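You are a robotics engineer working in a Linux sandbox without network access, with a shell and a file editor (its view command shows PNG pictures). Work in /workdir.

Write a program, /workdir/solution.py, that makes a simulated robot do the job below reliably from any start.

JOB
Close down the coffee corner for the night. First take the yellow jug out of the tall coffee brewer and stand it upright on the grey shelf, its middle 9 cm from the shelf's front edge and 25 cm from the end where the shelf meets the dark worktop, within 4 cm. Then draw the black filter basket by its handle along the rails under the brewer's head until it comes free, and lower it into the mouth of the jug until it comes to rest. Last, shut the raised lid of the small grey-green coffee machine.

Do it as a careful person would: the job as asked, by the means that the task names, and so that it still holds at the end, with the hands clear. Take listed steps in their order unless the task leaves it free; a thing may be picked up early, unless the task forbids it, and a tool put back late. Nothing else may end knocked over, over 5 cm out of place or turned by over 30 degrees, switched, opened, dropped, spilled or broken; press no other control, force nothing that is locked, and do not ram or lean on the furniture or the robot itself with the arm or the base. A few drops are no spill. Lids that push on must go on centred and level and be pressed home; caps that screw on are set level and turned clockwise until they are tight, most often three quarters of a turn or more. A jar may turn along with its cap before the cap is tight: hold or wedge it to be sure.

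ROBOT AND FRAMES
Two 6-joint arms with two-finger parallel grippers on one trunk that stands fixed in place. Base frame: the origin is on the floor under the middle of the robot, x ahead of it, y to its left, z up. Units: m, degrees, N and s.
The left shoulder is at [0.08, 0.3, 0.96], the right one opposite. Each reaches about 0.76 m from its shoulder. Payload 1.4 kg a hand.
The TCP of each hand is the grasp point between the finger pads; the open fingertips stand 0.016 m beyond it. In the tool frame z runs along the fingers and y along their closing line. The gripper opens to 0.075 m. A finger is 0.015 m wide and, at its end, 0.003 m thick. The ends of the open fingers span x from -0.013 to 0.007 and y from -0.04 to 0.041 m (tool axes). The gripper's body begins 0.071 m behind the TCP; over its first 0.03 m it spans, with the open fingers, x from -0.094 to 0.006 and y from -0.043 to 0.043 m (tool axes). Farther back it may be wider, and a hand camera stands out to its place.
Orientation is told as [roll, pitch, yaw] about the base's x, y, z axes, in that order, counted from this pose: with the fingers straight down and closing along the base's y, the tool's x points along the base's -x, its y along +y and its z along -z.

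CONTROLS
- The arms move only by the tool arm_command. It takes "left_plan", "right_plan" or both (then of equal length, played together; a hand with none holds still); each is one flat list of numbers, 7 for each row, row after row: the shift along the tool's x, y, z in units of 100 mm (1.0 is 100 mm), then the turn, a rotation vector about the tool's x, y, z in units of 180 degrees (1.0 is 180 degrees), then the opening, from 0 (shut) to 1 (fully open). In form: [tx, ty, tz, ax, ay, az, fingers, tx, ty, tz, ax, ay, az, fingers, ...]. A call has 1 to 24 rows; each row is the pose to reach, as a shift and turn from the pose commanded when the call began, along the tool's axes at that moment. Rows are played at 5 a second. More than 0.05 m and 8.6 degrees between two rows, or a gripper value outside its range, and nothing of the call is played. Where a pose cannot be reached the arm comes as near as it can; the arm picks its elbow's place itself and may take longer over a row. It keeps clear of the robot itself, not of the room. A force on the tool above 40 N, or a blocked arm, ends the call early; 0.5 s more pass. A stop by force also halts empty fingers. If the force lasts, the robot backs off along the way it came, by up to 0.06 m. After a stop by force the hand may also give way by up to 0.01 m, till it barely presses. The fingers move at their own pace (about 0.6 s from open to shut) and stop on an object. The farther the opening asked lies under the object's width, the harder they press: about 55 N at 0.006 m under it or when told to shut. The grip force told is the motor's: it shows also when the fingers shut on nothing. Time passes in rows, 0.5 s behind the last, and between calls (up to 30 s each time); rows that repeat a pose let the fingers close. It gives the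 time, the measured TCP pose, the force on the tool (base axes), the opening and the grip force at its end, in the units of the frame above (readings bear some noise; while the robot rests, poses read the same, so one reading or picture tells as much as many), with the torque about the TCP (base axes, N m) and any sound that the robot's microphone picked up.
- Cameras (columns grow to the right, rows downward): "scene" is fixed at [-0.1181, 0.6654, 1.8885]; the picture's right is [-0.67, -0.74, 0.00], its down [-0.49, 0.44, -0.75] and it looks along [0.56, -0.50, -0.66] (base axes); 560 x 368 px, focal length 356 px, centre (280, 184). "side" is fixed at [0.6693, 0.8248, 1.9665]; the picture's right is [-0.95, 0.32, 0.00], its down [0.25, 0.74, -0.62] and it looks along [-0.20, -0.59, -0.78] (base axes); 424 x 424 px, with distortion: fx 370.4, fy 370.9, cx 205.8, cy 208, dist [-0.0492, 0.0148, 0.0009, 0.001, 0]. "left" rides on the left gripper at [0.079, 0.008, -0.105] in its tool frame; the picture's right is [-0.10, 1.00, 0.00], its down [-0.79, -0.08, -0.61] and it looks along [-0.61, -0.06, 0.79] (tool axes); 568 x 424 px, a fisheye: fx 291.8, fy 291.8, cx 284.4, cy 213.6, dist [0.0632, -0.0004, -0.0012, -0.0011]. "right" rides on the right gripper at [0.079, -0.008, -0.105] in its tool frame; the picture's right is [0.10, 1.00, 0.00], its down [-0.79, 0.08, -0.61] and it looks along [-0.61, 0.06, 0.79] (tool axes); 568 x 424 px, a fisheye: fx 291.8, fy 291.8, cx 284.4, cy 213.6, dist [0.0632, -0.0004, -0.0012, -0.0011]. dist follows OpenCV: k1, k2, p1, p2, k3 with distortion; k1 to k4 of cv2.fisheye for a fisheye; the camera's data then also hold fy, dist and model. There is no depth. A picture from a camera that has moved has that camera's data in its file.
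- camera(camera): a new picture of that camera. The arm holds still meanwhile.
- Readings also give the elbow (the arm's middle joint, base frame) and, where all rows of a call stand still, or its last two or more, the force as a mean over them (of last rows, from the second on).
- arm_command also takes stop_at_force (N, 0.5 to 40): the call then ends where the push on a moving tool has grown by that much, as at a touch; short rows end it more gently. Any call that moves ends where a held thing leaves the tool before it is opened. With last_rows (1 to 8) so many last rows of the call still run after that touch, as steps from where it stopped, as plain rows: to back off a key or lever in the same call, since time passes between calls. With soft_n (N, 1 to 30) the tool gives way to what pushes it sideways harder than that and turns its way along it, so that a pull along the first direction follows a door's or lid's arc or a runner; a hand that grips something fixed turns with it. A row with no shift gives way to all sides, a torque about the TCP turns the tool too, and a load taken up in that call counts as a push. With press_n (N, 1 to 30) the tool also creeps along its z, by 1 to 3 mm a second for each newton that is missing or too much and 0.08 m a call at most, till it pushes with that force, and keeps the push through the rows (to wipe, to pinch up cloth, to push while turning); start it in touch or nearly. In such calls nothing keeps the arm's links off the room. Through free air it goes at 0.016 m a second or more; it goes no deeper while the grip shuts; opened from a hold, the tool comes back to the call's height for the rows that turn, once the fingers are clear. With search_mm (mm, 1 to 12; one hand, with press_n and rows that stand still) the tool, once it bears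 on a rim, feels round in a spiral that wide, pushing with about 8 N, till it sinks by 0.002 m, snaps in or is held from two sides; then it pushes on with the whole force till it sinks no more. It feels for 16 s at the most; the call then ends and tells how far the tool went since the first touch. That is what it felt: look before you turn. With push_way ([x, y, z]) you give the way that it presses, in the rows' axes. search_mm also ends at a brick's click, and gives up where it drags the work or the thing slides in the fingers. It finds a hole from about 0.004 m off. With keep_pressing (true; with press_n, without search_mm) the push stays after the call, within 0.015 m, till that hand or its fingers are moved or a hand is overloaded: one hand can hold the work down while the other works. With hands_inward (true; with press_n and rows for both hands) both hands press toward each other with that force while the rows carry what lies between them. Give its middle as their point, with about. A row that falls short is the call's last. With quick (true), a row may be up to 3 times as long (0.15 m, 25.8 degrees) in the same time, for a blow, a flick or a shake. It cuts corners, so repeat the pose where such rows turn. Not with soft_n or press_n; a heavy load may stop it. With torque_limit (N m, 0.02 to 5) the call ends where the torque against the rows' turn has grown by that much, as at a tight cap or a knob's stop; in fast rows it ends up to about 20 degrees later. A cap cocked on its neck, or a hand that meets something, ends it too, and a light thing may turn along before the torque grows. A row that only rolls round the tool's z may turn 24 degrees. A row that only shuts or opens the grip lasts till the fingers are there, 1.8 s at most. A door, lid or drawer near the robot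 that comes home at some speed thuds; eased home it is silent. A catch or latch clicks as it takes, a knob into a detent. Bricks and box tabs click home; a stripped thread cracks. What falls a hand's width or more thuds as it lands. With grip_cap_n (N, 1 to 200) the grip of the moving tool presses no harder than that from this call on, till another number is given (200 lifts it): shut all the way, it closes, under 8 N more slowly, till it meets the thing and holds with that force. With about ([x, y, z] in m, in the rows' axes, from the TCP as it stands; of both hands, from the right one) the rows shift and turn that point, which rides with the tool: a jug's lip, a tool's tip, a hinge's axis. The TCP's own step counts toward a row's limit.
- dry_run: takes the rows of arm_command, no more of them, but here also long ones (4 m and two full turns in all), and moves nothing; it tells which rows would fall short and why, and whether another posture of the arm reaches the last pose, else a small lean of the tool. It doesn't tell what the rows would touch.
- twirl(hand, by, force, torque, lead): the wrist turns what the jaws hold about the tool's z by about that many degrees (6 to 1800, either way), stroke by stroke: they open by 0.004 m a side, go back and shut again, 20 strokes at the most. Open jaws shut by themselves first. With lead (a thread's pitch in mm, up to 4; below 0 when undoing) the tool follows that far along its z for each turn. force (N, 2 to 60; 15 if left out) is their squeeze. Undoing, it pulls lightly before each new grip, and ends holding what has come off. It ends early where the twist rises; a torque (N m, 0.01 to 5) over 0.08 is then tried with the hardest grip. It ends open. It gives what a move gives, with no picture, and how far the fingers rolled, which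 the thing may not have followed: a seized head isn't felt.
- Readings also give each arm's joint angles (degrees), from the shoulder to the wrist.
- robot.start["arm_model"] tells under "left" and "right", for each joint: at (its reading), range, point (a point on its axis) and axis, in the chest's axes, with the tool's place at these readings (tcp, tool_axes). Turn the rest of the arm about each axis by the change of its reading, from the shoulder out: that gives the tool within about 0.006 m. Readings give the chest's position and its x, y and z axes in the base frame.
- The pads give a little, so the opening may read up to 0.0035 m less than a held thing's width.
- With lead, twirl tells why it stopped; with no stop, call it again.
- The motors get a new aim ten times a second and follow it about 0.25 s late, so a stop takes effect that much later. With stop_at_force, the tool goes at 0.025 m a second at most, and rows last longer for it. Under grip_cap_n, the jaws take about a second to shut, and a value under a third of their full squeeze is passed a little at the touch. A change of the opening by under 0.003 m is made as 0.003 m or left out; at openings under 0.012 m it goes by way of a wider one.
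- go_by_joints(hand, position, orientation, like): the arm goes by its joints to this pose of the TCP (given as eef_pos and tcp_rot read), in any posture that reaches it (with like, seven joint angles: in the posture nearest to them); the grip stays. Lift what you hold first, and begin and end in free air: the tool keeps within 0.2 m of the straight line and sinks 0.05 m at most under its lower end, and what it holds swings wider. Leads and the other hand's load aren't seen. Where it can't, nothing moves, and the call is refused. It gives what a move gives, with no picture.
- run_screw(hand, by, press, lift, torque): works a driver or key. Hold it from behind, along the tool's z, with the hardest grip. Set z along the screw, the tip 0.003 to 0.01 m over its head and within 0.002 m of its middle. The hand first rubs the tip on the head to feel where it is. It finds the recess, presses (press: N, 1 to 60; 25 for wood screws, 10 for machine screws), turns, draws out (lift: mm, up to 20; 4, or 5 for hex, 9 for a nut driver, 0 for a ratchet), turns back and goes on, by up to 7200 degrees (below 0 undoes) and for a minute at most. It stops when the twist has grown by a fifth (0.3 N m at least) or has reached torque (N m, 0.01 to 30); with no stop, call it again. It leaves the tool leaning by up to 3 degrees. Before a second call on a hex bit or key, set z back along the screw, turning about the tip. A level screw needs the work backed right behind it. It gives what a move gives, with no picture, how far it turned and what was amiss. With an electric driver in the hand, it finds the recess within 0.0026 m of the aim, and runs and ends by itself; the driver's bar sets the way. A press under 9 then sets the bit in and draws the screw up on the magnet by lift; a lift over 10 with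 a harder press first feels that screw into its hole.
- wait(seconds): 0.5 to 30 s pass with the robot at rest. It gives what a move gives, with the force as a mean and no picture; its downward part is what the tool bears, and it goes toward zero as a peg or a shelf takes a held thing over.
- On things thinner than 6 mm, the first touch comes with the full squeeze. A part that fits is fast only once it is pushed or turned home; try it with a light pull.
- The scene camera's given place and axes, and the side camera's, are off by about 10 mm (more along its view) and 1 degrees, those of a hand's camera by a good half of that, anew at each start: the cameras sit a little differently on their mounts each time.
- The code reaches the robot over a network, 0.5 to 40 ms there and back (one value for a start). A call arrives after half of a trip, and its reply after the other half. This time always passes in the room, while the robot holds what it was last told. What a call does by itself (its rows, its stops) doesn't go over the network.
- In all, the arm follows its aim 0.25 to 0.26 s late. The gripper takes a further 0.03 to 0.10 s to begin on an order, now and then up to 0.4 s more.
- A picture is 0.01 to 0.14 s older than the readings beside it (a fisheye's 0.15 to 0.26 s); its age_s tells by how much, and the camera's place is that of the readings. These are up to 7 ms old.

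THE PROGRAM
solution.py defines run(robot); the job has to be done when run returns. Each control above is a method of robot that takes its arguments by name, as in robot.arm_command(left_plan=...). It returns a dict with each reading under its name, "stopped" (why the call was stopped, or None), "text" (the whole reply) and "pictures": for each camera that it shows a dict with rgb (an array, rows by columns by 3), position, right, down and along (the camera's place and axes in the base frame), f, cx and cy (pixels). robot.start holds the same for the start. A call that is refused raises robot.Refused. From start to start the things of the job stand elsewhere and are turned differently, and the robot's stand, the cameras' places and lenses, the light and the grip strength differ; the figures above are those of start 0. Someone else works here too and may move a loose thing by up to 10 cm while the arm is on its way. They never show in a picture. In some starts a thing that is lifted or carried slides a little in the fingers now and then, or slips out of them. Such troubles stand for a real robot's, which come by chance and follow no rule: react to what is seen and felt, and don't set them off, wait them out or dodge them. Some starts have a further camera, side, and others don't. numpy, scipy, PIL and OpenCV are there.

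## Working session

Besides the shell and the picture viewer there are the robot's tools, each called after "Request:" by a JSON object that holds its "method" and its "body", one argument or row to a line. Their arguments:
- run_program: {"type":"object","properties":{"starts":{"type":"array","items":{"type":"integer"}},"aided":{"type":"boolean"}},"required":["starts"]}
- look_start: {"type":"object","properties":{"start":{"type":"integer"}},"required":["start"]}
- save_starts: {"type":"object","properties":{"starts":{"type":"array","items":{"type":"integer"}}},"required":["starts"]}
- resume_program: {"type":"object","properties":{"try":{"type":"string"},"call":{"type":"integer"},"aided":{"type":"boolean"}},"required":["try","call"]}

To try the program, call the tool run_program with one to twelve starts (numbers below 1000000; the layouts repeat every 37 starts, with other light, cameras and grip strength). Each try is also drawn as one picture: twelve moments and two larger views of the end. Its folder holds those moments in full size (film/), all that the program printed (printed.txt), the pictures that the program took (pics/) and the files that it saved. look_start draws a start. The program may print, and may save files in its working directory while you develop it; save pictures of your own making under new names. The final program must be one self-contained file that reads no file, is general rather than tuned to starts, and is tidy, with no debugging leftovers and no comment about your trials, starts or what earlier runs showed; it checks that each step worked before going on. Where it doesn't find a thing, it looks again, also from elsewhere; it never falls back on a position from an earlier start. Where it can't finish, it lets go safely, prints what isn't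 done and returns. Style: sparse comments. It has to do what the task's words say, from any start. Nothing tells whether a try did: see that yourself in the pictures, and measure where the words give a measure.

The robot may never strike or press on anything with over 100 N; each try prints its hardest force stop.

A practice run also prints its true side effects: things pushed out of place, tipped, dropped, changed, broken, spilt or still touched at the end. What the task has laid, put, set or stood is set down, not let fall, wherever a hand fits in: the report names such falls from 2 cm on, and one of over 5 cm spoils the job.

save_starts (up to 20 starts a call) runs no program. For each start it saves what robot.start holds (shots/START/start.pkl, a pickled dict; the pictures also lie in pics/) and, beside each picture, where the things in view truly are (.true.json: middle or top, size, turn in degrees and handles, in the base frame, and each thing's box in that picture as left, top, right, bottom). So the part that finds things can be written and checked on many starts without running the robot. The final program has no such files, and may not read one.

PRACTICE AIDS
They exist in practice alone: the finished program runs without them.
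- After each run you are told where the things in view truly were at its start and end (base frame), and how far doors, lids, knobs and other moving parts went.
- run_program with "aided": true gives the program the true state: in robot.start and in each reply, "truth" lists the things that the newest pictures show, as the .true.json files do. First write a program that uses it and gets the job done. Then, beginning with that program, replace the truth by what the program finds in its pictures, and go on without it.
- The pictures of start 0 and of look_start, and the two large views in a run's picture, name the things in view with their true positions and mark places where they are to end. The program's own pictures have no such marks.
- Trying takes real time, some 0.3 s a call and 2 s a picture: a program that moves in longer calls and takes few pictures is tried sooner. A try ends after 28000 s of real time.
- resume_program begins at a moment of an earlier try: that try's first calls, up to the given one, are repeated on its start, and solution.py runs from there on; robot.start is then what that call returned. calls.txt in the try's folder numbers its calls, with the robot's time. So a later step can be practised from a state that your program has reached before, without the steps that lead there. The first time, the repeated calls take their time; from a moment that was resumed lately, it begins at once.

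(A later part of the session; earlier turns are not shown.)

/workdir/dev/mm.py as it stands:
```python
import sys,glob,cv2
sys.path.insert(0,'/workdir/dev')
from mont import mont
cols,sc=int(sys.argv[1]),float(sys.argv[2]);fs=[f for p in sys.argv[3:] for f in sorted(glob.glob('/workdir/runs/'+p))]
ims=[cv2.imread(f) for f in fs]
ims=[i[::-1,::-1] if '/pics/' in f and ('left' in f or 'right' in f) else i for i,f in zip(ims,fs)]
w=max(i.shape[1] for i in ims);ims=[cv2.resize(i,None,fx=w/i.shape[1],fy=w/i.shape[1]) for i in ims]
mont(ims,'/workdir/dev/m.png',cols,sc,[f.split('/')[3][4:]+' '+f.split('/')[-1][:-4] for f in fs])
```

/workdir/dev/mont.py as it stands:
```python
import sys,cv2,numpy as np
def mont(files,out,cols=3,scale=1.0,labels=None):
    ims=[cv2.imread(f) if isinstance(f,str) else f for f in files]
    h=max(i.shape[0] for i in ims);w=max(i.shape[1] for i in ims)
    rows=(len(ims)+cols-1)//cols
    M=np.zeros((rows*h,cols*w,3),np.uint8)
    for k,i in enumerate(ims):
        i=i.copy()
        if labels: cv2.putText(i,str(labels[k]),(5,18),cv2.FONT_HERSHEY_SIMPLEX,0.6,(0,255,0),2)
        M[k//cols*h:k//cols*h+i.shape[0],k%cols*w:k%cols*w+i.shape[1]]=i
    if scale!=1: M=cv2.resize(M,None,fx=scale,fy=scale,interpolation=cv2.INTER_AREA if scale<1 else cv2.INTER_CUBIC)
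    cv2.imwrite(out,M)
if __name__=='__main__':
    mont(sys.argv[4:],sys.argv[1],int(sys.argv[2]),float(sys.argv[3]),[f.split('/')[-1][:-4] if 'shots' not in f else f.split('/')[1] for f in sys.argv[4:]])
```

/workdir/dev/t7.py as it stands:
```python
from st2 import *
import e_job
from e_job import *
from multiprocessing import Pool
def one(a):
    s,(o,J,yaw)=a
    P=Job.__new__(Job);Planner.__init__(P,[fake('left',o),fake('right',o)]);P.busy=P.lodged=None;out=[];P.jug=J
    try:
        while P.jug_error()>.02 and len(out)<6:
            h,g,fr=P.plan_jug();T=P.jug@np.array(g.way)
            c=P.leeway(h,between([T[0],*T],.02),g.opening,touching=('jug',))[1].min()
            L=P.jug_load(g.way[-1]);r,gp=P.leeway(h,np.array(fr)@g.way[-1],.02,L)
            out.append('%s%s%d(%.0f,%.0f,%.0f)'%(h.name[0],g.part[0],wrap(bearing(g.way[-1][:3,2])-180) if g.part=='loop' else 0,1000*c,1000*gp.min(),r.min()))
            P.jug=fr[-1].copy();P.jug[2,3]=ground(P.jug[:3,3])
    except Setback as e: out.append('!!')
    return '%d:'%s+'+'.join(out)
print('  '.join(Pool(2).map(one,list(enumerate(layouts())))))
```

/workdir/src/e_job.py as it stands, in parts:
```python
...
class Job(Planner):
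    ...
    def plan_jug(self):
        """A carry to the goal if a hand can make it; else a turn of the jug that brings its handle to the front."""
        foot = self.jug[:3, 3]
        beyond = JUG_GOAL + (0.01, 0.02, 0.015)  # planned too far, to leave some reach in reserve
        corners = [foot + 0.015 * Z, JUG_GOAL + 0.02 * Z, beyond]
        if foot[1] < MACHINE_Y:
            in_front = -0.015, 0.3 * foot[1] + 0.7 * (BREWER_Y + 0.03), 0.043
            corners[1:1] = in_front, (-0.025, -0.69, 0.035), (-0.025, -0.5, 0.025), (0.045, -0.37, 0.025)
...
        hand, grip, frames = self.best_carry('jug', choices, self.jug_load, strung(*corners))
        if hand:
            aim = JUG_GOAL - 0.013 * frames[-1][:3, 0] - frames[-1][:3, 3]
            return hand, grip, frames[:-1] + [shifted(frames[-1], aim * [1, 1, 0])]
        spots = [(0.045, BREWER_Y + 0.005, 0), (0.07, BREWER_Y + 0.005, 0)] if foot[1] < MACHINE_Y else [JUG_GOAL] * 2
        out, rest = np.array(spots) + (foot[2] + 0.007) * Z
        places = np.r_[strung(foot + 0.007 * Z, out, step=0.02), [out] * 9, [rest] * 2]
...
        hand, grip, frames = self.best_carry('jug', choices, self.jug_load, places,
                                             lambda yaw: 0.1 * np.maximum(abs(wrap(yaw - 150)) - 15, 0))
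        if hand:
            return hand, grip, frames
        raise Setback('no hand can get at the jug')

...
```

```bash
cd /workdir; ls runs/042_start189/film | head -20; sed -n 26,38p runs/042_start189/calls.txt; python dev/mm.py 3 0.5 '042_start189/v027_jug.jpg' '042_start189/v031_jug.jpg' '042_start189/v037_jug.jpg' '042_start189/v099_jug.jpg' '042_start189/v101_jug.jpg' '042_start189/v106_jug.jpg'
```

```text
00_0s.png
01_19s.png
02_34s.png
03_51s.png
04_74s.png
05_96s.png
06_109s.png
07_132s.png
08_158s.png
09_188s.png
10_213s.png
11_250s.png
26 48.4 s arm_command
27 48.4 s camera
28 51.1 s arm_command
29 51.1 s camera
30 54.5 s arm_command
31 54.5 s camera
32 59.3 s arm_command
33 60.1 s go_by_joints
34 61.6 s arm_command
35 64.3 s arm_command
36 66.4 s arm_command
37 66.4 s camera
38 69.4 s arm_command
```

View /workdir/dev/m.png

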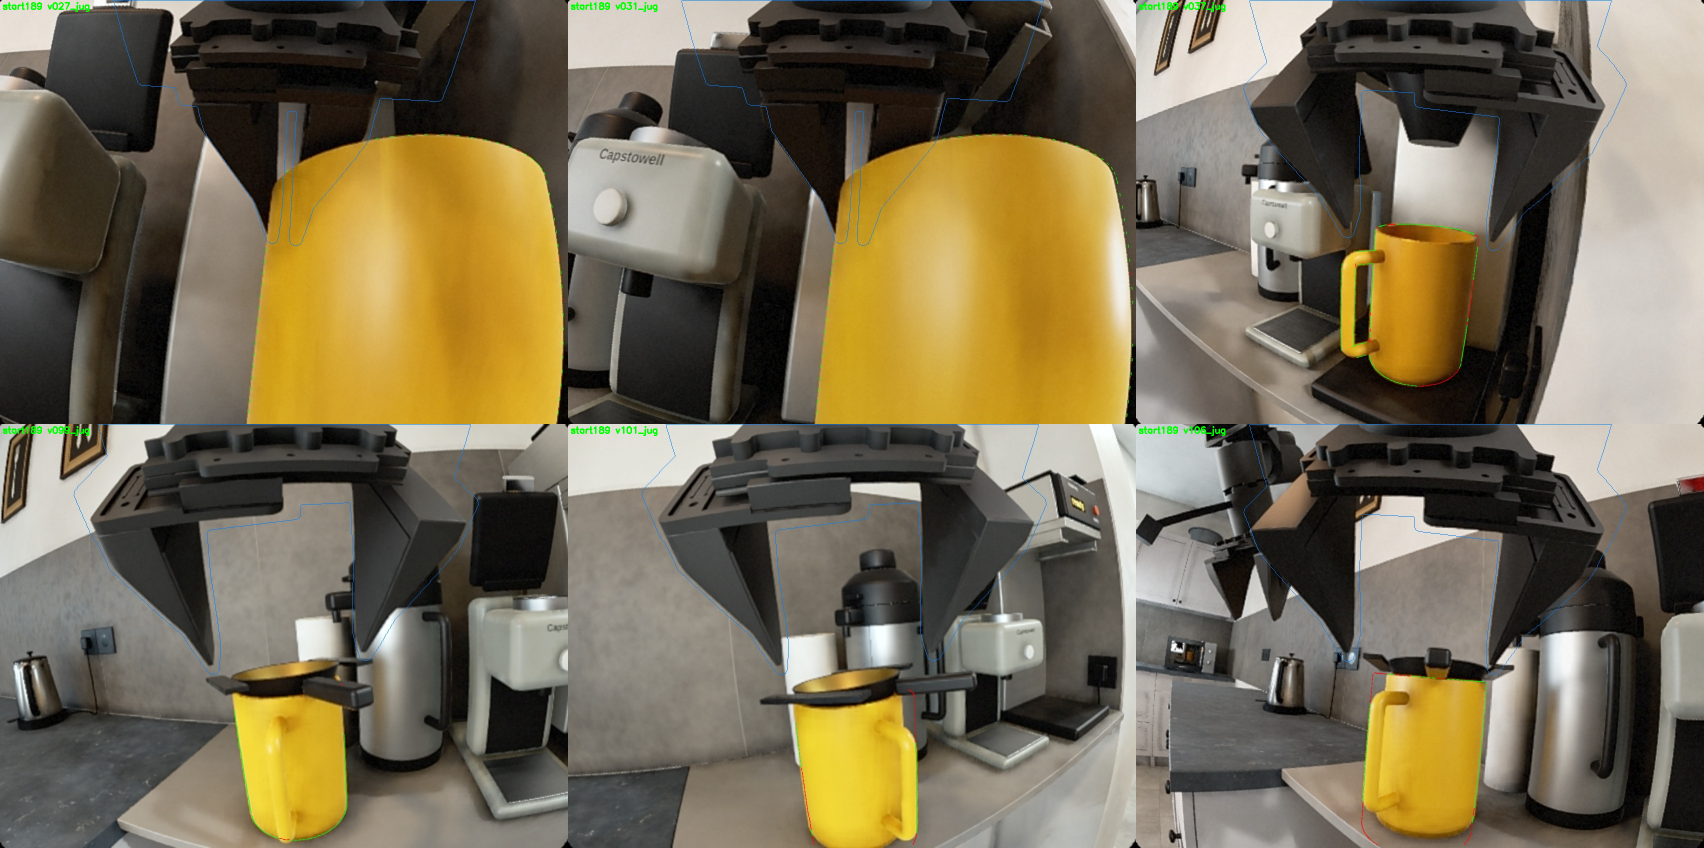

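```bash
cd /workdir/dev; ls ../runs/042_start189 | grep -v "^v[0-9]\|^state"; cp ../src/e_job.py /tmp/e_keep.py
for x in 0.06 0.07; do sed "s/spots = \[(0.045, BREWER_Y/spots = [($x, BREWER_Y/" /tmp/e_keep.py > ../src/e_job.py; echo "== $x"; python t7.py | tr -s ' ' '\n' | grep + | tr '\n' ' '; echo; done; cp /tmp/e_keep.py ../src/e_job.py
```

```text
calls.txt
film
film.png
log.txt
pics
printed.txt
solution.py
== 0.06
1:rr0(22,12,33)+ll60(18,23,22) 2:rr0(20,12,35)+ll90(18,25,29) 4:rr0(21,9,68)+rr0(30,14,31)+ll70(26,24,24) 5:rr0(17,13,46)+rr0(28,18,66)+rr0(25,15,69)+rl106(11,21,34)+rl60(55,23,24) 6:rr0(18,13,37)+ll70(23,23,26) 7:rr0(25,16,61)+rr0(24,14,57)+rl110(5,22,36)+rl60(55,24,26) 8:rl-98(24,20,22)+ll-80(25,25,24) 10:rl-80(17,16,27)+ll-80(55,24,25) 13:rl-90(16,16,21)+ll-80(49,25,25) 14:rl-90(18,16,20)+ll-80(50,25,25) 15:rl-110(17,17,22)+rl-60(24,23,26) 17:rr0(17,13,28)+ll60(21,23,24) 18:rr0(9,10,66)+ll100(15,20,25) 22:rr0(20,13,32)+ll70(25,24,24) 25:rr0(24,30,45)+rr0(20,17,41)+rl110(5,22,36)+rl60(55,24,26) 26:rr0(17,11,45)+rr0(25,18,51)+rl110(5,22,31)+ll50(55,24,32) 27:rr0(41,13,34)+rr0(25,13,69)+rl106(14,21,33)+rl60(55,23,23) 28:rr0(34,13,25)+rl106(12,21,34)+rl60(55,23,24) 29:rr0(32,14,35)+rl100(14,20,29) 34:rr0(21,14,30)+rl-100(5,9,30)+rl-60(26,23,16) 
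== 0.07
1:rr0(22,6,38)+ll70(22,23,27) 2:rr0(24,18,63)+rr0(23,16,64)+rr0(26,14,69)+rl106(13,21,33)+rl60(55,23,23) 4:rr0(21,9,68)+rr0(30,6,36)+ll70(22,23,22) 5:rr0(17,13,47)+rr0(28,18,67)+rr0(25,15,69)+rl106(11,21,35)+rl60(55,23,24) 6:rr0(18,4,42)+ll90(23,23,21) 7:rr0(25,16,61)+rr0(24,14,65)+rl110(5,19,37)+rl60(55,24,26) 8:rl-98(24,15,22)+ll-80(25,25,24) 10:rl-80(17,17,27)+ll-80(55,24,25) 13:rl-90(16,15,21)+ll-80(49,25,25) 14:rl-90(18,16,20)+ll-80(50,25,25) 15:rl-110(17,15,22)+rl-60(24,23,26) 17:rr0(17,5,32)+ll60(19,23,21) 18:rr0(9,10,63)+ll90(19,24,25) 22:rr0(20,6,36)+ll70(21,23,22) 25:rr0(24,24,45)+rr0(20,17,45)+rl110(5,19,37)+rl60(55,24,26) 26:rr0(17,11,46)+rr0(25,18,59)+rl110(5,19,31)+ll50(55,24,32) 27:rr0(17,15,67)+rr0(20,18,41)+rr0(28,9,61)+rl106(6,20,36)+rl60(55,25,25) 28:rr0(34,5,25)+rl106(12,21,34)+rl60(55,23,24) 29:rr0(32,5,40)+rl100(14,20,29) 34:rr0(21,14,30)+rl-100(5,9,30)+rl-60(26,23,16) 
```

```bash
cd /workdir; wc -l src/*.py; cat src/e_job.py
```

```text
  291 src/a_geo.py
  488 src/b_see.py
  129 src/c_hand.py
  174 src/d_plan.py
  520 src/e_job.py
 1602 total
from d_plan import *

STANDING = [0.007, 0.007, 0.001, 0.004, 0.004, 0.1]
DRAWN = BASKET_HOME - 0.147 * X
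HOVER = 0.115
LID_DOWN, LID_FORCES = 6, (12, 20, 28, 34, 40, 46)


def persist(step, tries):
    for left in reversed(range(tries)):
        try:
            return step()
        except Setback as trouble:
            if not left:
                raise
            print(f'Trying again, as {trouble}.')


class Job(Planner):
    def __init__(self, robot):
        cameras = [Camera(picture) for name, picture in robot.start['pictures'].items() if name in ('scene', 'side')]
        fits = [find_corner(camera, np.array([0.43, 0.56, SHELF_HEIGHT]), 0.3) for camera in cameras]
        _, origin = max(fits, key=lambda fit: fit[0])
        origin[2] = SHELF_HEIGHT
        super().__init__([Hand(robot, name, origin) for name in ('left', 'right')])
        self.busy, self.doubted, self.lodged, self.seated, self.latched = None, None, None, False, False

    def room(self):
        basket = self.busy.held if self.busy and self.busy.load and self.basket is None else self.basket
        basket_in = basket is not None and norm(basket[:3, 3] - BASKET_HOME) < 0.006
        return corner_shape(self.lid, basket_in).behind(self.jug, None if basket_in else basket)

    def see(self, hand):
        return hand.align(hand.look(), self.room())[1]

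    def get_bearings(self):
        for hand in self.hands:
            if hand.T[2, 3] < 0.1:
                back = shifted(hand.T, min(hand.base[0] + 0.22 - hand.T[0, 3], 0) * X)
                hand.move(back, shifted(back, (-0.015, 0, 0.07)), step=0.025, rest=0)
            for aside in (0, 15, -15):
                hand.move(hand.near_base(bearing((0.15, -0.62, 0) - hand.base) + aside), step=0.03, turn=7)
                match, view = hand.align(hand.look(), self.room(), (0.02, 0.03))
                if match > 0.48:
                    break
            else:
                raise Setback('the coffee corner is not to be seen')
            _, self.lid = fit_lid(view, self.lid)
            hand.move(self.home(hand), step=0.035, turn=8, rest=0)

    def go(self, hand, goal):
        """Takes an empty hand to a pose in free air, once the other is out of the way."""
        if self.busy and self.busy.load:
            raise Setback(f'the {self.busy.load.names[0]} cannot be put down safely')
        if self.busy not in (None, hand):
            self.park()
        self.busy = hand
        hand.move(*self.route(hand, goal), step=0.03, turn=7)

    def park(self):
        if self.busy:
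            self.go(self.busy, self.home(self.busy))
            self.busy = None

    def grasp(self, hand, frame, grip):
        for T in frame @ np.array(grip.way):
            hand.move(T, step=0.012)
            hand.settle(T)
        hand.set_grip(0)
        if not hand.holds(grip):
            raise Setback(f'the fingers missed the {grip.part}')

    def let_go(self, hand, grip):
        hand.load = None
        hand.set_grip(grip.opening)
        way = between(hand.T @ inverse(grip.way[-1]) @ np.array(grip.way[::-1]), 0.012)
        way = way[np.cumprod(hand.room_left(way) > 1) > 0]
        if len(way):
            hand.move(*way, step=0.016)

    def bear(self, hand, frames, step=0.016, turn=4, within=None):
        """Takes what is held through these poses of its own."""
        if hand.opening < 0.003:
            raise Setback(f'the {hand.load.names[0]} has slipped out')
        way = [hand.holding_at(frame) for frame in frames]
        hand.move(*way, step=step, turn=turn)
        if within:
            hand.settle(way[-1], within)
        return way[-1]

    def set_down(self, hand, frame):
        """Lowers what is held till the hand no longer sags under it; gives its pose."""
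        T, load = hand.holding_at(frame), hand.load
        hand.move(T, step=0.005, rest=0)
        hand.load = None
        try:
            for _ in range(4):
                hand.move(T, step=0.004, turn=1)
                sag = T[2, 3] - hand.T[2, 3]
                if sag < 0.006:
                    hand.confirm(T)
                    return hand.T @ load.frame
                T = shifted(T, -sag * Z)
        finally:
            hand.load = load
        raise Setback(f'the {load.names[0]} finds no support')

    def note_jug(self, foot, yaw):
        self.jug = pose((*foot[:2], ground(foot)), rot(Z, yaw))
        if self.lodged is not None:
            self.basket = self.jug @ self.lodged

    def vantages(self, place):
        hands = sorted(self.hands, key=lambda hand: norm(hand.base - place))
        for azimuth, distance in ((20, 0.2), (-20, 0.2), (None, None), (-40, 0.24), (40, 0.24)):
            if azimuth is None:
                choices = [(hands[1], hands[1].near_base(bearing(place - hands[1].base)))]
            else:
                spot = place * [1, 1, 0] - distance * heading(azimuth)
                choices = [(hand, tool(spot + (0.1 + 0.004 * dip) * Z, azimuth, dip))
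                           for hand in hands for dip in (42, 35, 28)]
            for hand, T in choices:
                if self.strain(hand, T[None], FULL_OPENING)[0] < 0.4:
                    yield hand, T
                    break

    def match_jug(self, view, jug, loop=True):
        basket = None if self.lodged is None else shifted(self.basket, (jug - self.jug)[:3, 3])
        return fit_jug(view, jug, STANDING, loop, basket=basket)

    def sight_jug(self, view, around):
        """The match, and the place where a picture shows the foot of the standing jug."""
        fits = [self.match_jug(view, pose(spot_jug(view, around, 0.2)), loop=False)]
        if self.jug is not None:
            fits.append(self.match_jug(view, self.jug))
        match, jug = max(fits, key=lambda fit: fit[0])
        return match, jug[:3, 3]

    def weigh_sightings(self, sightings):
        """Notes the jug's pose; gives the number of pictures that agree with it and whether they show its handle."""
        def votes(foot):
            return sum(loop_votes(view, foot, corner_shape(self.lid, False)) for view, _ in sightings)

        foot = cross_bearings(sightings[-2:])
        fits = [(view, *self.match_jug(view, pose(foot, rot(Z, loop_bearing(votes(foot)))))) for view, _ in sightings]
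        sightings = [(view, jug[:3, 3]) for view, match, jug in fits
                     if match > 0.48 and norm(jug[:3, 3] - foot) < 0.025]
        if not sightings:
            return 0, False
        foot = cross_bearings(sightings)
        self.note_jug(foot, loop_bearing(votes(foot)))
        return len(sightings), votes(foot).max() > 3

    def sight_basket(self, view):
        """Whether the picture shows the basket resting in the jug's mouth."""
        match, basket = fit_basket(view, self.basket, [0.004, 0.004, 0.004, 0.05, 0.05, 0.08], jug=self.jug)
        return match > 0.38 and gap(basket, self.basket)[0] < 0.018 and tilt(basket) < 15

    def survey(self):
        """Finds the standing jug from two sides, and from more while its handle or the basket in it is hidden."""
        places = [np.array([0.12, BREWER_Y, 0]), JUG_GOAL]
        if self.jug is not None:
            places.sort(key=lambda place: norm(place - self.jug[:3, 3]))
        self.seated = False
        for place in places:
            sightings, agreeing = [], 0
            for hand, T in self.vantages(place):
                hand.grip = FULL_OPENING
                self.go(hand, T)
                view = self.see(hand)
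                match, foot = self.sight_jug(view, place)
                if match < 0.3:
                    continue
                sightings.append((view, foot))
                agreeing, shows_handle = self.weigh_sightings(sightings)
                if agreeing and self.lodged is not None:
                    self.seated = self.seated or self.sight_basket(view)
                if agreeing > 1 and shows_handle and (self.seated or self.lodged is None):
                    break
            if agreeing:
                return
        raise Setback('the jug is not to be found standing')

    def refit_jug(self, view):
        """A last look before the grip. A poor view is passed over once a new survey has found the jug unmoved."""
        match, jug = self.match_jug(view, self.jug)
        distance, angle = gap(jug, self.jug)
        if match > 0.42 and distance < 0.02 and angle < 20:
            self.note_jug(jug[:3, 3], bearing(jug[:3, 0]))
        elif self.doubted is None or gap(self.doubted, self.jug)[0] > 0.006:
            self.doubted = self.jug
            raise Setback('the jug does not seem to be where it was')

    def feel_jug(self, hand, grip):
        """Learns from a picture how far the jug has slid in the hand. A bigger slide has to fit clearly better."""
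        if not hand.holds(grip):
            raise Setback('the jug has slipped out')
        view, pinch, best = hand.look(), grip.way[-1], 0.38
        jug = hand.T @ inverse(pinch)
        basket = None if self.lodged is None else jug @ self.lodged
        for slide, pivot in ((0.006, 0), (0.014, 0.06), (0.02, 0.2)):
            spread = np.r_[0.004, 0.004, slide, 0.05 + pivot * (0.25 + abs(pinch[:3, 1]))]
            match, fitted = fit_jug(view, jug, spread, grip.part == 'loop', pinch[:3, 3], basket)
            if match > best + 0.04:
                best, hand.load = match, hand.load._replace(frame=inverse(hand.T) @ fitted)

    def jug_load(self, grip):
        return jug_load(grip, self.lodged)

    def plan_jug(self):
        """A carry to the goal if a hand can make it; else a turn of the jug that brings its handle to the front."""
        foot = self.jug[:3, 3]
        beyond = JUG_GOAL + (0.01, 0.02, 0.015)  # planned too far, to leave some reach in reserve
        corners = [foot + 0.015 * Z, JUG_GOAL + 0.02 * Z, beyond]
        if foot[1] < MACHINE_Y:
            in_front = -0.015, 0.3 * foot[1] + 0.7 * (BREWER_Y + 0.03), 0.043
            corners[1:1] = in_front, (-0.025, -0.69, 0.035), (-0.025, -0.5, 0.025), (0.045, -0.37, 0.025)
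        choices = self.usable_grips('jug', [*loop_grips(True, hooked=0.015)], 0.012, 5)
        hand, grip, frames = self.best_carry('jug', choices, self.jug_load, strung(*corners))
        if hand:
            aim = JUG_GOAL - 0.013 * frames[-1][:3, 0] - frames[-1][:3, 3]
            return hand, grip, frames[:-1] + [shifted(frames[-1], aim * [1, 1, 0])]
        spots = [(0.045, BREWER_Y + 0.005, 0), (0.07, BREWER_Y + 0.005, 0)] if foot[1] < MACHINE_Y else [JUG_GOAL] * 2
        out, rest = np.array(spots) + (foot[2] + 0.007) * Z
        places = np.r_[strung(foot + 0.007 * Z, out, step=0.02), [out] * 9, [rest] * 2]
        choices = self.usable_grips('jug', [*loop_grips(True), *loop_grips(False), *rim_grips()], 0.004, 20)
        hand, grip, frames = self.best_carry('jug', choices, self.jug_load, places,
                                             lambda yaw: 0.1 * np.maximum(abs(wrap(yaw - 150)) - 15, 0))
        if hand:
            return hand, grip, frames
        raise Setback('no hand can get at the jug')

    def carry_jug(self, hand, grip, way):
        """In legs with a look before each, as the jug may slide in the fingers; without a halt where it overhangs."""
        end = way[-1]
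        while way:
            overhanging = [k for k, frame in enumerate(way) if frame[0, 3] < 0.04]
            if 0 in overhanging:
                count, pace = overhanging[-1] + 3, dict(step=0.04, turn=8)
            else:
                count, pace = min(overhanging + [6]), {}
            self.feel_jug(hand, grip)
            hand.confirm(self.bear(hand, way[:count], **pace))
            way = way[count:]
        self.feel_jug(hand, grip)
        self.note_jug(end[:3, 3], bearing(end[:3, 0]))
        self.set_down(hand, self.jug)

    def deliver_jug(self, hand, grip, frames):
        """After a snag the jug goes on higher up; after a second one, back to where it stood."""
        way = frames[1:]
        for direction in (1, -1, None):
            try:
                return self.carry_jug(hand, grip, way)
            except Setback:
                if direction is None or not hand.holds(grip):
                    raise
            way = frames[max(nearest(frames, hand.held) - 2, 0)::direction]
            way = [frame if ground(frame[:3, 3]) else shifted(frame, 0.06 * Z) for frame in way] + way[-1:]

    def move_jug(self):
        hand, grip, frames = self.plan_jug()
        hand.grip = grip.opening
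        self.go(hand, self.jug @ grip.way[0])
        self.refit_jug(self.see(hand))
        frames.insert(0, shifted(self.jug, (frames[0][2, 3] - self.jug[2, 3]) * Z))
        try:
            self.grasp(hand, self.jug, grip)
            hand.load = self.jug_load(inverse(self.jug) @ hand.T)
            self.feel_jug(hand, grip)
            self.bear(hand, frames[:1], 0.005, 1, within=0.006)
            self.deliver_jug(hand, grip, frames)
        except Setback:
            if hand.load:
                self.note_jug(hand.held[:3, 3], bearing(hand.held[:3, 0]))
                if hand.holds(grip):
                    if self.jug[0, 3] < 0.035:
                        raise
                    self.set_down(hand, self.jug)
            self.let_go(hand, grip)
            raise
        self.let_go(hand, grip)

    def jug_error(self):
        """How far the jug's middle, taken between its axis and its handle, is from the goal."""
        return norm(carry(self.jug, 0.013 * X) - JUG_GOAL)

    def plan_basket(self):
        low, mouth = DRAWN - 0.04 * Z, carry(self.jug, JUG_H * Z)

        def can_draw(hand, grip):
            poses = between([pose(p) @ grip.way[-1] for p in (self.basket[:3, 3], DRAWN, low)], 0.01)
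            return np.isfinite(self.strain(hand, poses, 0.02, touching=('basket',))).all()

        places = strung(low, (-0.025, -0.65, 0.335), (-0.015, -0.45, 0.32), mouth + HOVER * Z)
        descent = strung(mouth + HOVER * Z, mouth + 0.012 * Z)
        for depth in (0, 0.01, 0.02):
            choices = self.usable_grips('basket', basket_grips(depth), 0.004, 40)
            choices = [choice for choice in choices if can_draw(*choice[1:])]
            hand, grip, frames = self.best_carry('basket', choices, basket_load, np.r_[places, descent])
            if hand:
                return hand, grip, [pose(low)] + frames[:len(places)], frames[-1][:3, :3]
        raise Setback('no hand can carry the basket')

    def find_basket(self, hand, grip):
        """Looks how far the basket sits in its rails, and brings the hand in front of its handle."""
        start = self.basket @ grip.way[0]
        afar = hand.near_base(bearing(BASKET_HOME - hand.base)) @ pose(R=rot(Y, -20))
        for T in (start, afar, shifted(start, -0.04 * Z)):
            self.go(hand, T)
            match, basket = fit_basket(self.see(hand), self.basket, [0.02, 0.002, 0.002, 0.01, 0.01, 0.01], free=False)
            if match > 0.4 and basket[0, 3] < BASKET_HOME[0] + 0.015:
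                break
        else:
            raise Setback('the basket is not to be seen in its rails')
        self.basket = in_rails(basket)
        if T is not start:
            self.go(hand, self.basket @ grip.way[0])
            self.see(hand)

    def feel_basket(self, hand, grip, view):
        """Learns from a picture how the basket sits in the hand."""
        if not hand.holds(grip):
            raise Setback('the basket has slipped out')
        pinch = inverse(hand.load.frame)
        spread = np.r_[0.005, 0.002, 0.002, 0.03 + 0.08 * abs(pinch[:3, 1])]
        match, basket = fit_basket(view, hand.held, spread, about=pinch[:3, 3], jug=self.jug)
        if match > 0.42:
            hand.load = hand.load._replace(frame=inverse(hand.T) @ basket)

    def draw_basket(self, hand, grip):
        self.grasp(hand, self.basket, grip)
        hand.load = basket_load(inverse(self.basket) @ hand.T)
        try:
            self.bear(hand, [pose(DRAWN)], 0.008)
            self.feel_basket(hand, grip, hand.look())
        finally:
            self.basket = in_rails(hand.held)
        self.bear(hand, [pose(DRAWN)], 0.008, within=0.005)
        self.basket = None

    def carry_basket(self, hand, grip, frames):
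        """Halts short of the jug, as a basket that has drooped in the fingers would brush its rim."""
        way = frames[nearest(frames, hand.held):]
        hand.confirm(self.bear(hand, way[:-5] or way[:1]))
        self.feel_basket(hand, grip, hand.look())
        hand.confirm(self.bear(hand, way[-5:]))

    def watch_jug(self, hand):
        """The idle hand looks whether the jug still stands where it did."""
        sightings = []
        for aside in (25, 45):
            hand.move(hand.near_base(bearing(JUG_GOAL - hand.base) + aside * hand.side), step=0.03, turn=7)
            view = self.see(hand)
            match, foot = self.sight_jug(view, self.jug[:3, 3])
            if match > 0.45:
                sightings.append((view, foot))
                if norm(foot - self.jug[:3, 3]) < 0.015:
                    break
        else:
            if sightings:
                self.note_jug(cross_bearings(sightings), bearing(self.jug[:3, 0]))
        hand.move(self.home(hand), step=0.035, turn=8, rest=0)
        if not sightings:
            raise Setback('the jug is not to be seen on the shelf')

    def over_jug(self, height, turn):
        return pose(carry(self.jug, (JUG_H + height) * Z) - 0.004 * turn[:, 0], turn)

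    def lower_basket(self, hand, grip, turn):
        self.bear(hand, [self.over_jug(HOVER, turn)])
        self.watch_jug(self.other(hand))
        self.feel_basket(hand, grip, self.see(hand))
        self.bear(hand, [self.over_jug(HOVER - 0.02, turn)], within=0.006)
        self.bear(hand, [self.over_jug(0.055, turn)], 0.008)
        view = hand.look()
        self.feel_basket(hand, grip, view)
        spread = [0.008, 0.008, 0.004, 0.01, 0.01, 0.001]
        match, jug = fit_jug(view, self.jug, spread, about=JUG_H * Z, basket=hand.held)
        if match > 0.45:
            self.note_jug(carry(jug, JUG_H * Z), bearing(self.jug[:3, 0]))
        self.bear(hand, [self.over_jug(0.04, turn)], 0.008, within=0.004)
        basket = self.set_down(hand, self.over_jug(-0.006, turn))
        if gap(basket, self.over_jug(0.003, turn))[0] > 0.022:
            raise Setback('the basket does not sink into the jug')

    def enter_rails(self, hand, grip):
        """Feels for the slots with the basket's ears, which must go in and then bear it."""
        self.feel_basket(hand, grip, self.see(hand))
        entered = pose(DRAWN + 0.04 * X)
        for lift in (0.007, 0.01, 0.004, 0.013, 0.007):
            self.bear(hand, [pose(DRAWN + lift * Z)], 0.008, within=0.003)
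            self.bear(hand, [shifted(entered, lift * Z), shifted(entered, -0.02 * Z)], 0.002)
            if gap(hand.held, entered)[0] < 0.009:
                return
            self.bear(hand, [pose(DRAWN - 0.02 * Z)], 0.008)
        raise Setback('the basket does not go back into its rails')

    def return_basket(self, hand, grip, frames):
        """The basket cannot stand by itself, so it goes back the way it came."""
        if self.basket is None:
            back = frames[nearest(frames, hand.held)::-1]
            self.bear(hand, [shifted(hand.held, (back[0][2, 3] - hand.held[2, 3]) * Z), *back])
            self.enter_rails(hand, grip)
        self.bear(hand, [in_rails(hand.held), pose(BASKET_HOME - 0.008 * X)], 0.006)
        self.basket = in_rails(hand.held)

    def release_basket(self, hand, grip, turn):
        if self.basket is None:
            self.basket = self.over_jug(0, turn)
            self.lodged = inverse(self.jug) @ self.basket
        self.let_go(hand, grip)

    def move_basket(self):
        hand, grip, frames, turn = self.plan_basket()
        hand.grip = grip.opening
        self.find_basket(hand, grip)
        try:
            self.draw_basket(hand, grip)
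            self.bear(hand, frames[:1], 0.008)
            persist(lambda: self.carry_basket(hand, grip, frames), 2)
            persist(lambda: self.lower_basket(hand, grip, turn), 3)
        except Setback:
            if hand.load and hand.holds(grip):
                self.return_basket(hand, grip, frames)
            self.release_basket(hand, grip, turn)
            raise
        self.release_basket(hand, grip, turn)

    def place_jug_and_basket(self):
        """Looks how things stand and takes the step that is due, till the jug is on its place with the basket in it."""
        for _ in range(7):
            self.survey()
            if self.jug_error() > (0.018 if self.lodged is None else 0.024):
                self.move_jug()
            elif self.lodged is None:
                self.move_basket()
            elif self.seated:
                return
            else:
                raise Setback('the basket is not to be seen in the jug')
        raise Setback('the jug does not get to its place')

    def lid_way(self, hand, azimuth):
        """Narrow fingers over the lid's tab and down its arc. They point up a little, more where the reach is short."""
        way = []
        for angle, lift in [(self.lid, 0.014)] + [(angle, -0.003) for angle in np.linspace(self.lid, 0, 9)]:
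            edge = carry(lid_pose(angle), TAB_EDGE) + lift * Z
            overlap = pose((-0.007, 0, 0.02 - angle / 3000))
            poses = np.array([tool(edge, azimuth, dip) @ overlap for dip in range(-6, -36, -1)])
            way.append(poses[np.argmax(hand.room_left(poses) > 7)])
        return np.array([shifted(way[0], -0.08 * heading(azimuth))] + way)

    def find_lid(self, hand, azimuth):
        """Looks how far the lid is raised, and brings the hand in front of its tab. A lid that is down hardly shows."""
        start, toward = self.lid_way(hand, azimuth)[0], bearing(HINGE - hand.base)
        for T in (start, hand.near_base(toward), hand.near_base(toward + 15 * hand.side)):
            self.go(hand, T)
            shows, self.lid = fit_lid(self.see(hand), self.lid)
            if shows or self.lid <= LID_DOWN:
                break
        else:
            raise Setback('the lid is not to be seen')
        if T is not start:
            self.go(hand, self.lid_way(hand, azimuth)[0])
            self.see(hand)

    def press(self, hand, T, force):
        """Winds the soft arm up against what lies under the fingers and eases off again, all in one call."""
        shares = np.r_[np.linspace(0.1, 1, 10), 1, 1, np.linspace(0.9, 0, 10), 0]
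        pushes = [Load((), np.eye(4), None, (0, 0, -0.02), -force * share) for share in shares]
        try:
            hand.play(np.concatenate([hand.commands(T[None], push) for push in pushes]))
        except Setback:
            hand.move(T, step=0.01)

    def shut_lid(self):
        options = []
        for hand, azimuth in itertools.product(self.hands, range(-40, 41, 5)):
            way = self.lid_way(hand, azimuth)
            if self.leeway(hand, way, 0.014, touching=('lid',))[1].min() > 0.022:
                options.append((way[2, 2, 2] + 0.002 * abs(azimuth), hand, azimuth))
        if not options:
            raise Setback('no hand reaches the lid')
        _, hand, azimuth = min(options, key=lambda option: option[0])
        hand.grip = 0.014
        self.find_lid(hand, azimuth)
        way, hand.clicked = self.lid_way(hand, azimuth), False
        try:
            hand.move(*way[:2], step=0.012)
            hand.move(*way[2:], step=0.007, turn=2)
            for force in LID_FORCES:
                if not hand.clicked:
                    self.press(hand, way[-1], force)
        finally:
            hand.move(shifted(hand.T, 0.02 * Z), shifted(hand.T, 0.03 * Z - 0.11 * heading(azimuth)), step=0.015)
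        self.lid = 0
        _, self.lid = fit_lid(self.see(hand), 0)
        self.latched = self.lid <= LID_DOWN and hand.clicked
        if not self.latched:
            raise Setback('the lid has not latched')

    def undone(self):
        steps = {'standing the jug on its place': self.jug is not None and self.jug_error() < 0.027,
                 'lowering the basket into the jug': self.seated, 'shutting the lid': self.latched}
        return [step for step, done in steps.items() if not done]


def run(robot):
    job = Job(robot)
    try:
        persist(job.get_bearings, 2)
        persist(job.place_jug_and_basket, 8)
        persist(job.shut_lid, 3)
    except Setback as trouble:
        print(f'Giving up, as {trouble}. Not done: {"; ".join(job.undone())}.')
    try:
        persist(job.park, 2)
    except Setback as trouble:
        print(f'The hands are not drawn back, as {trouble}.')
```

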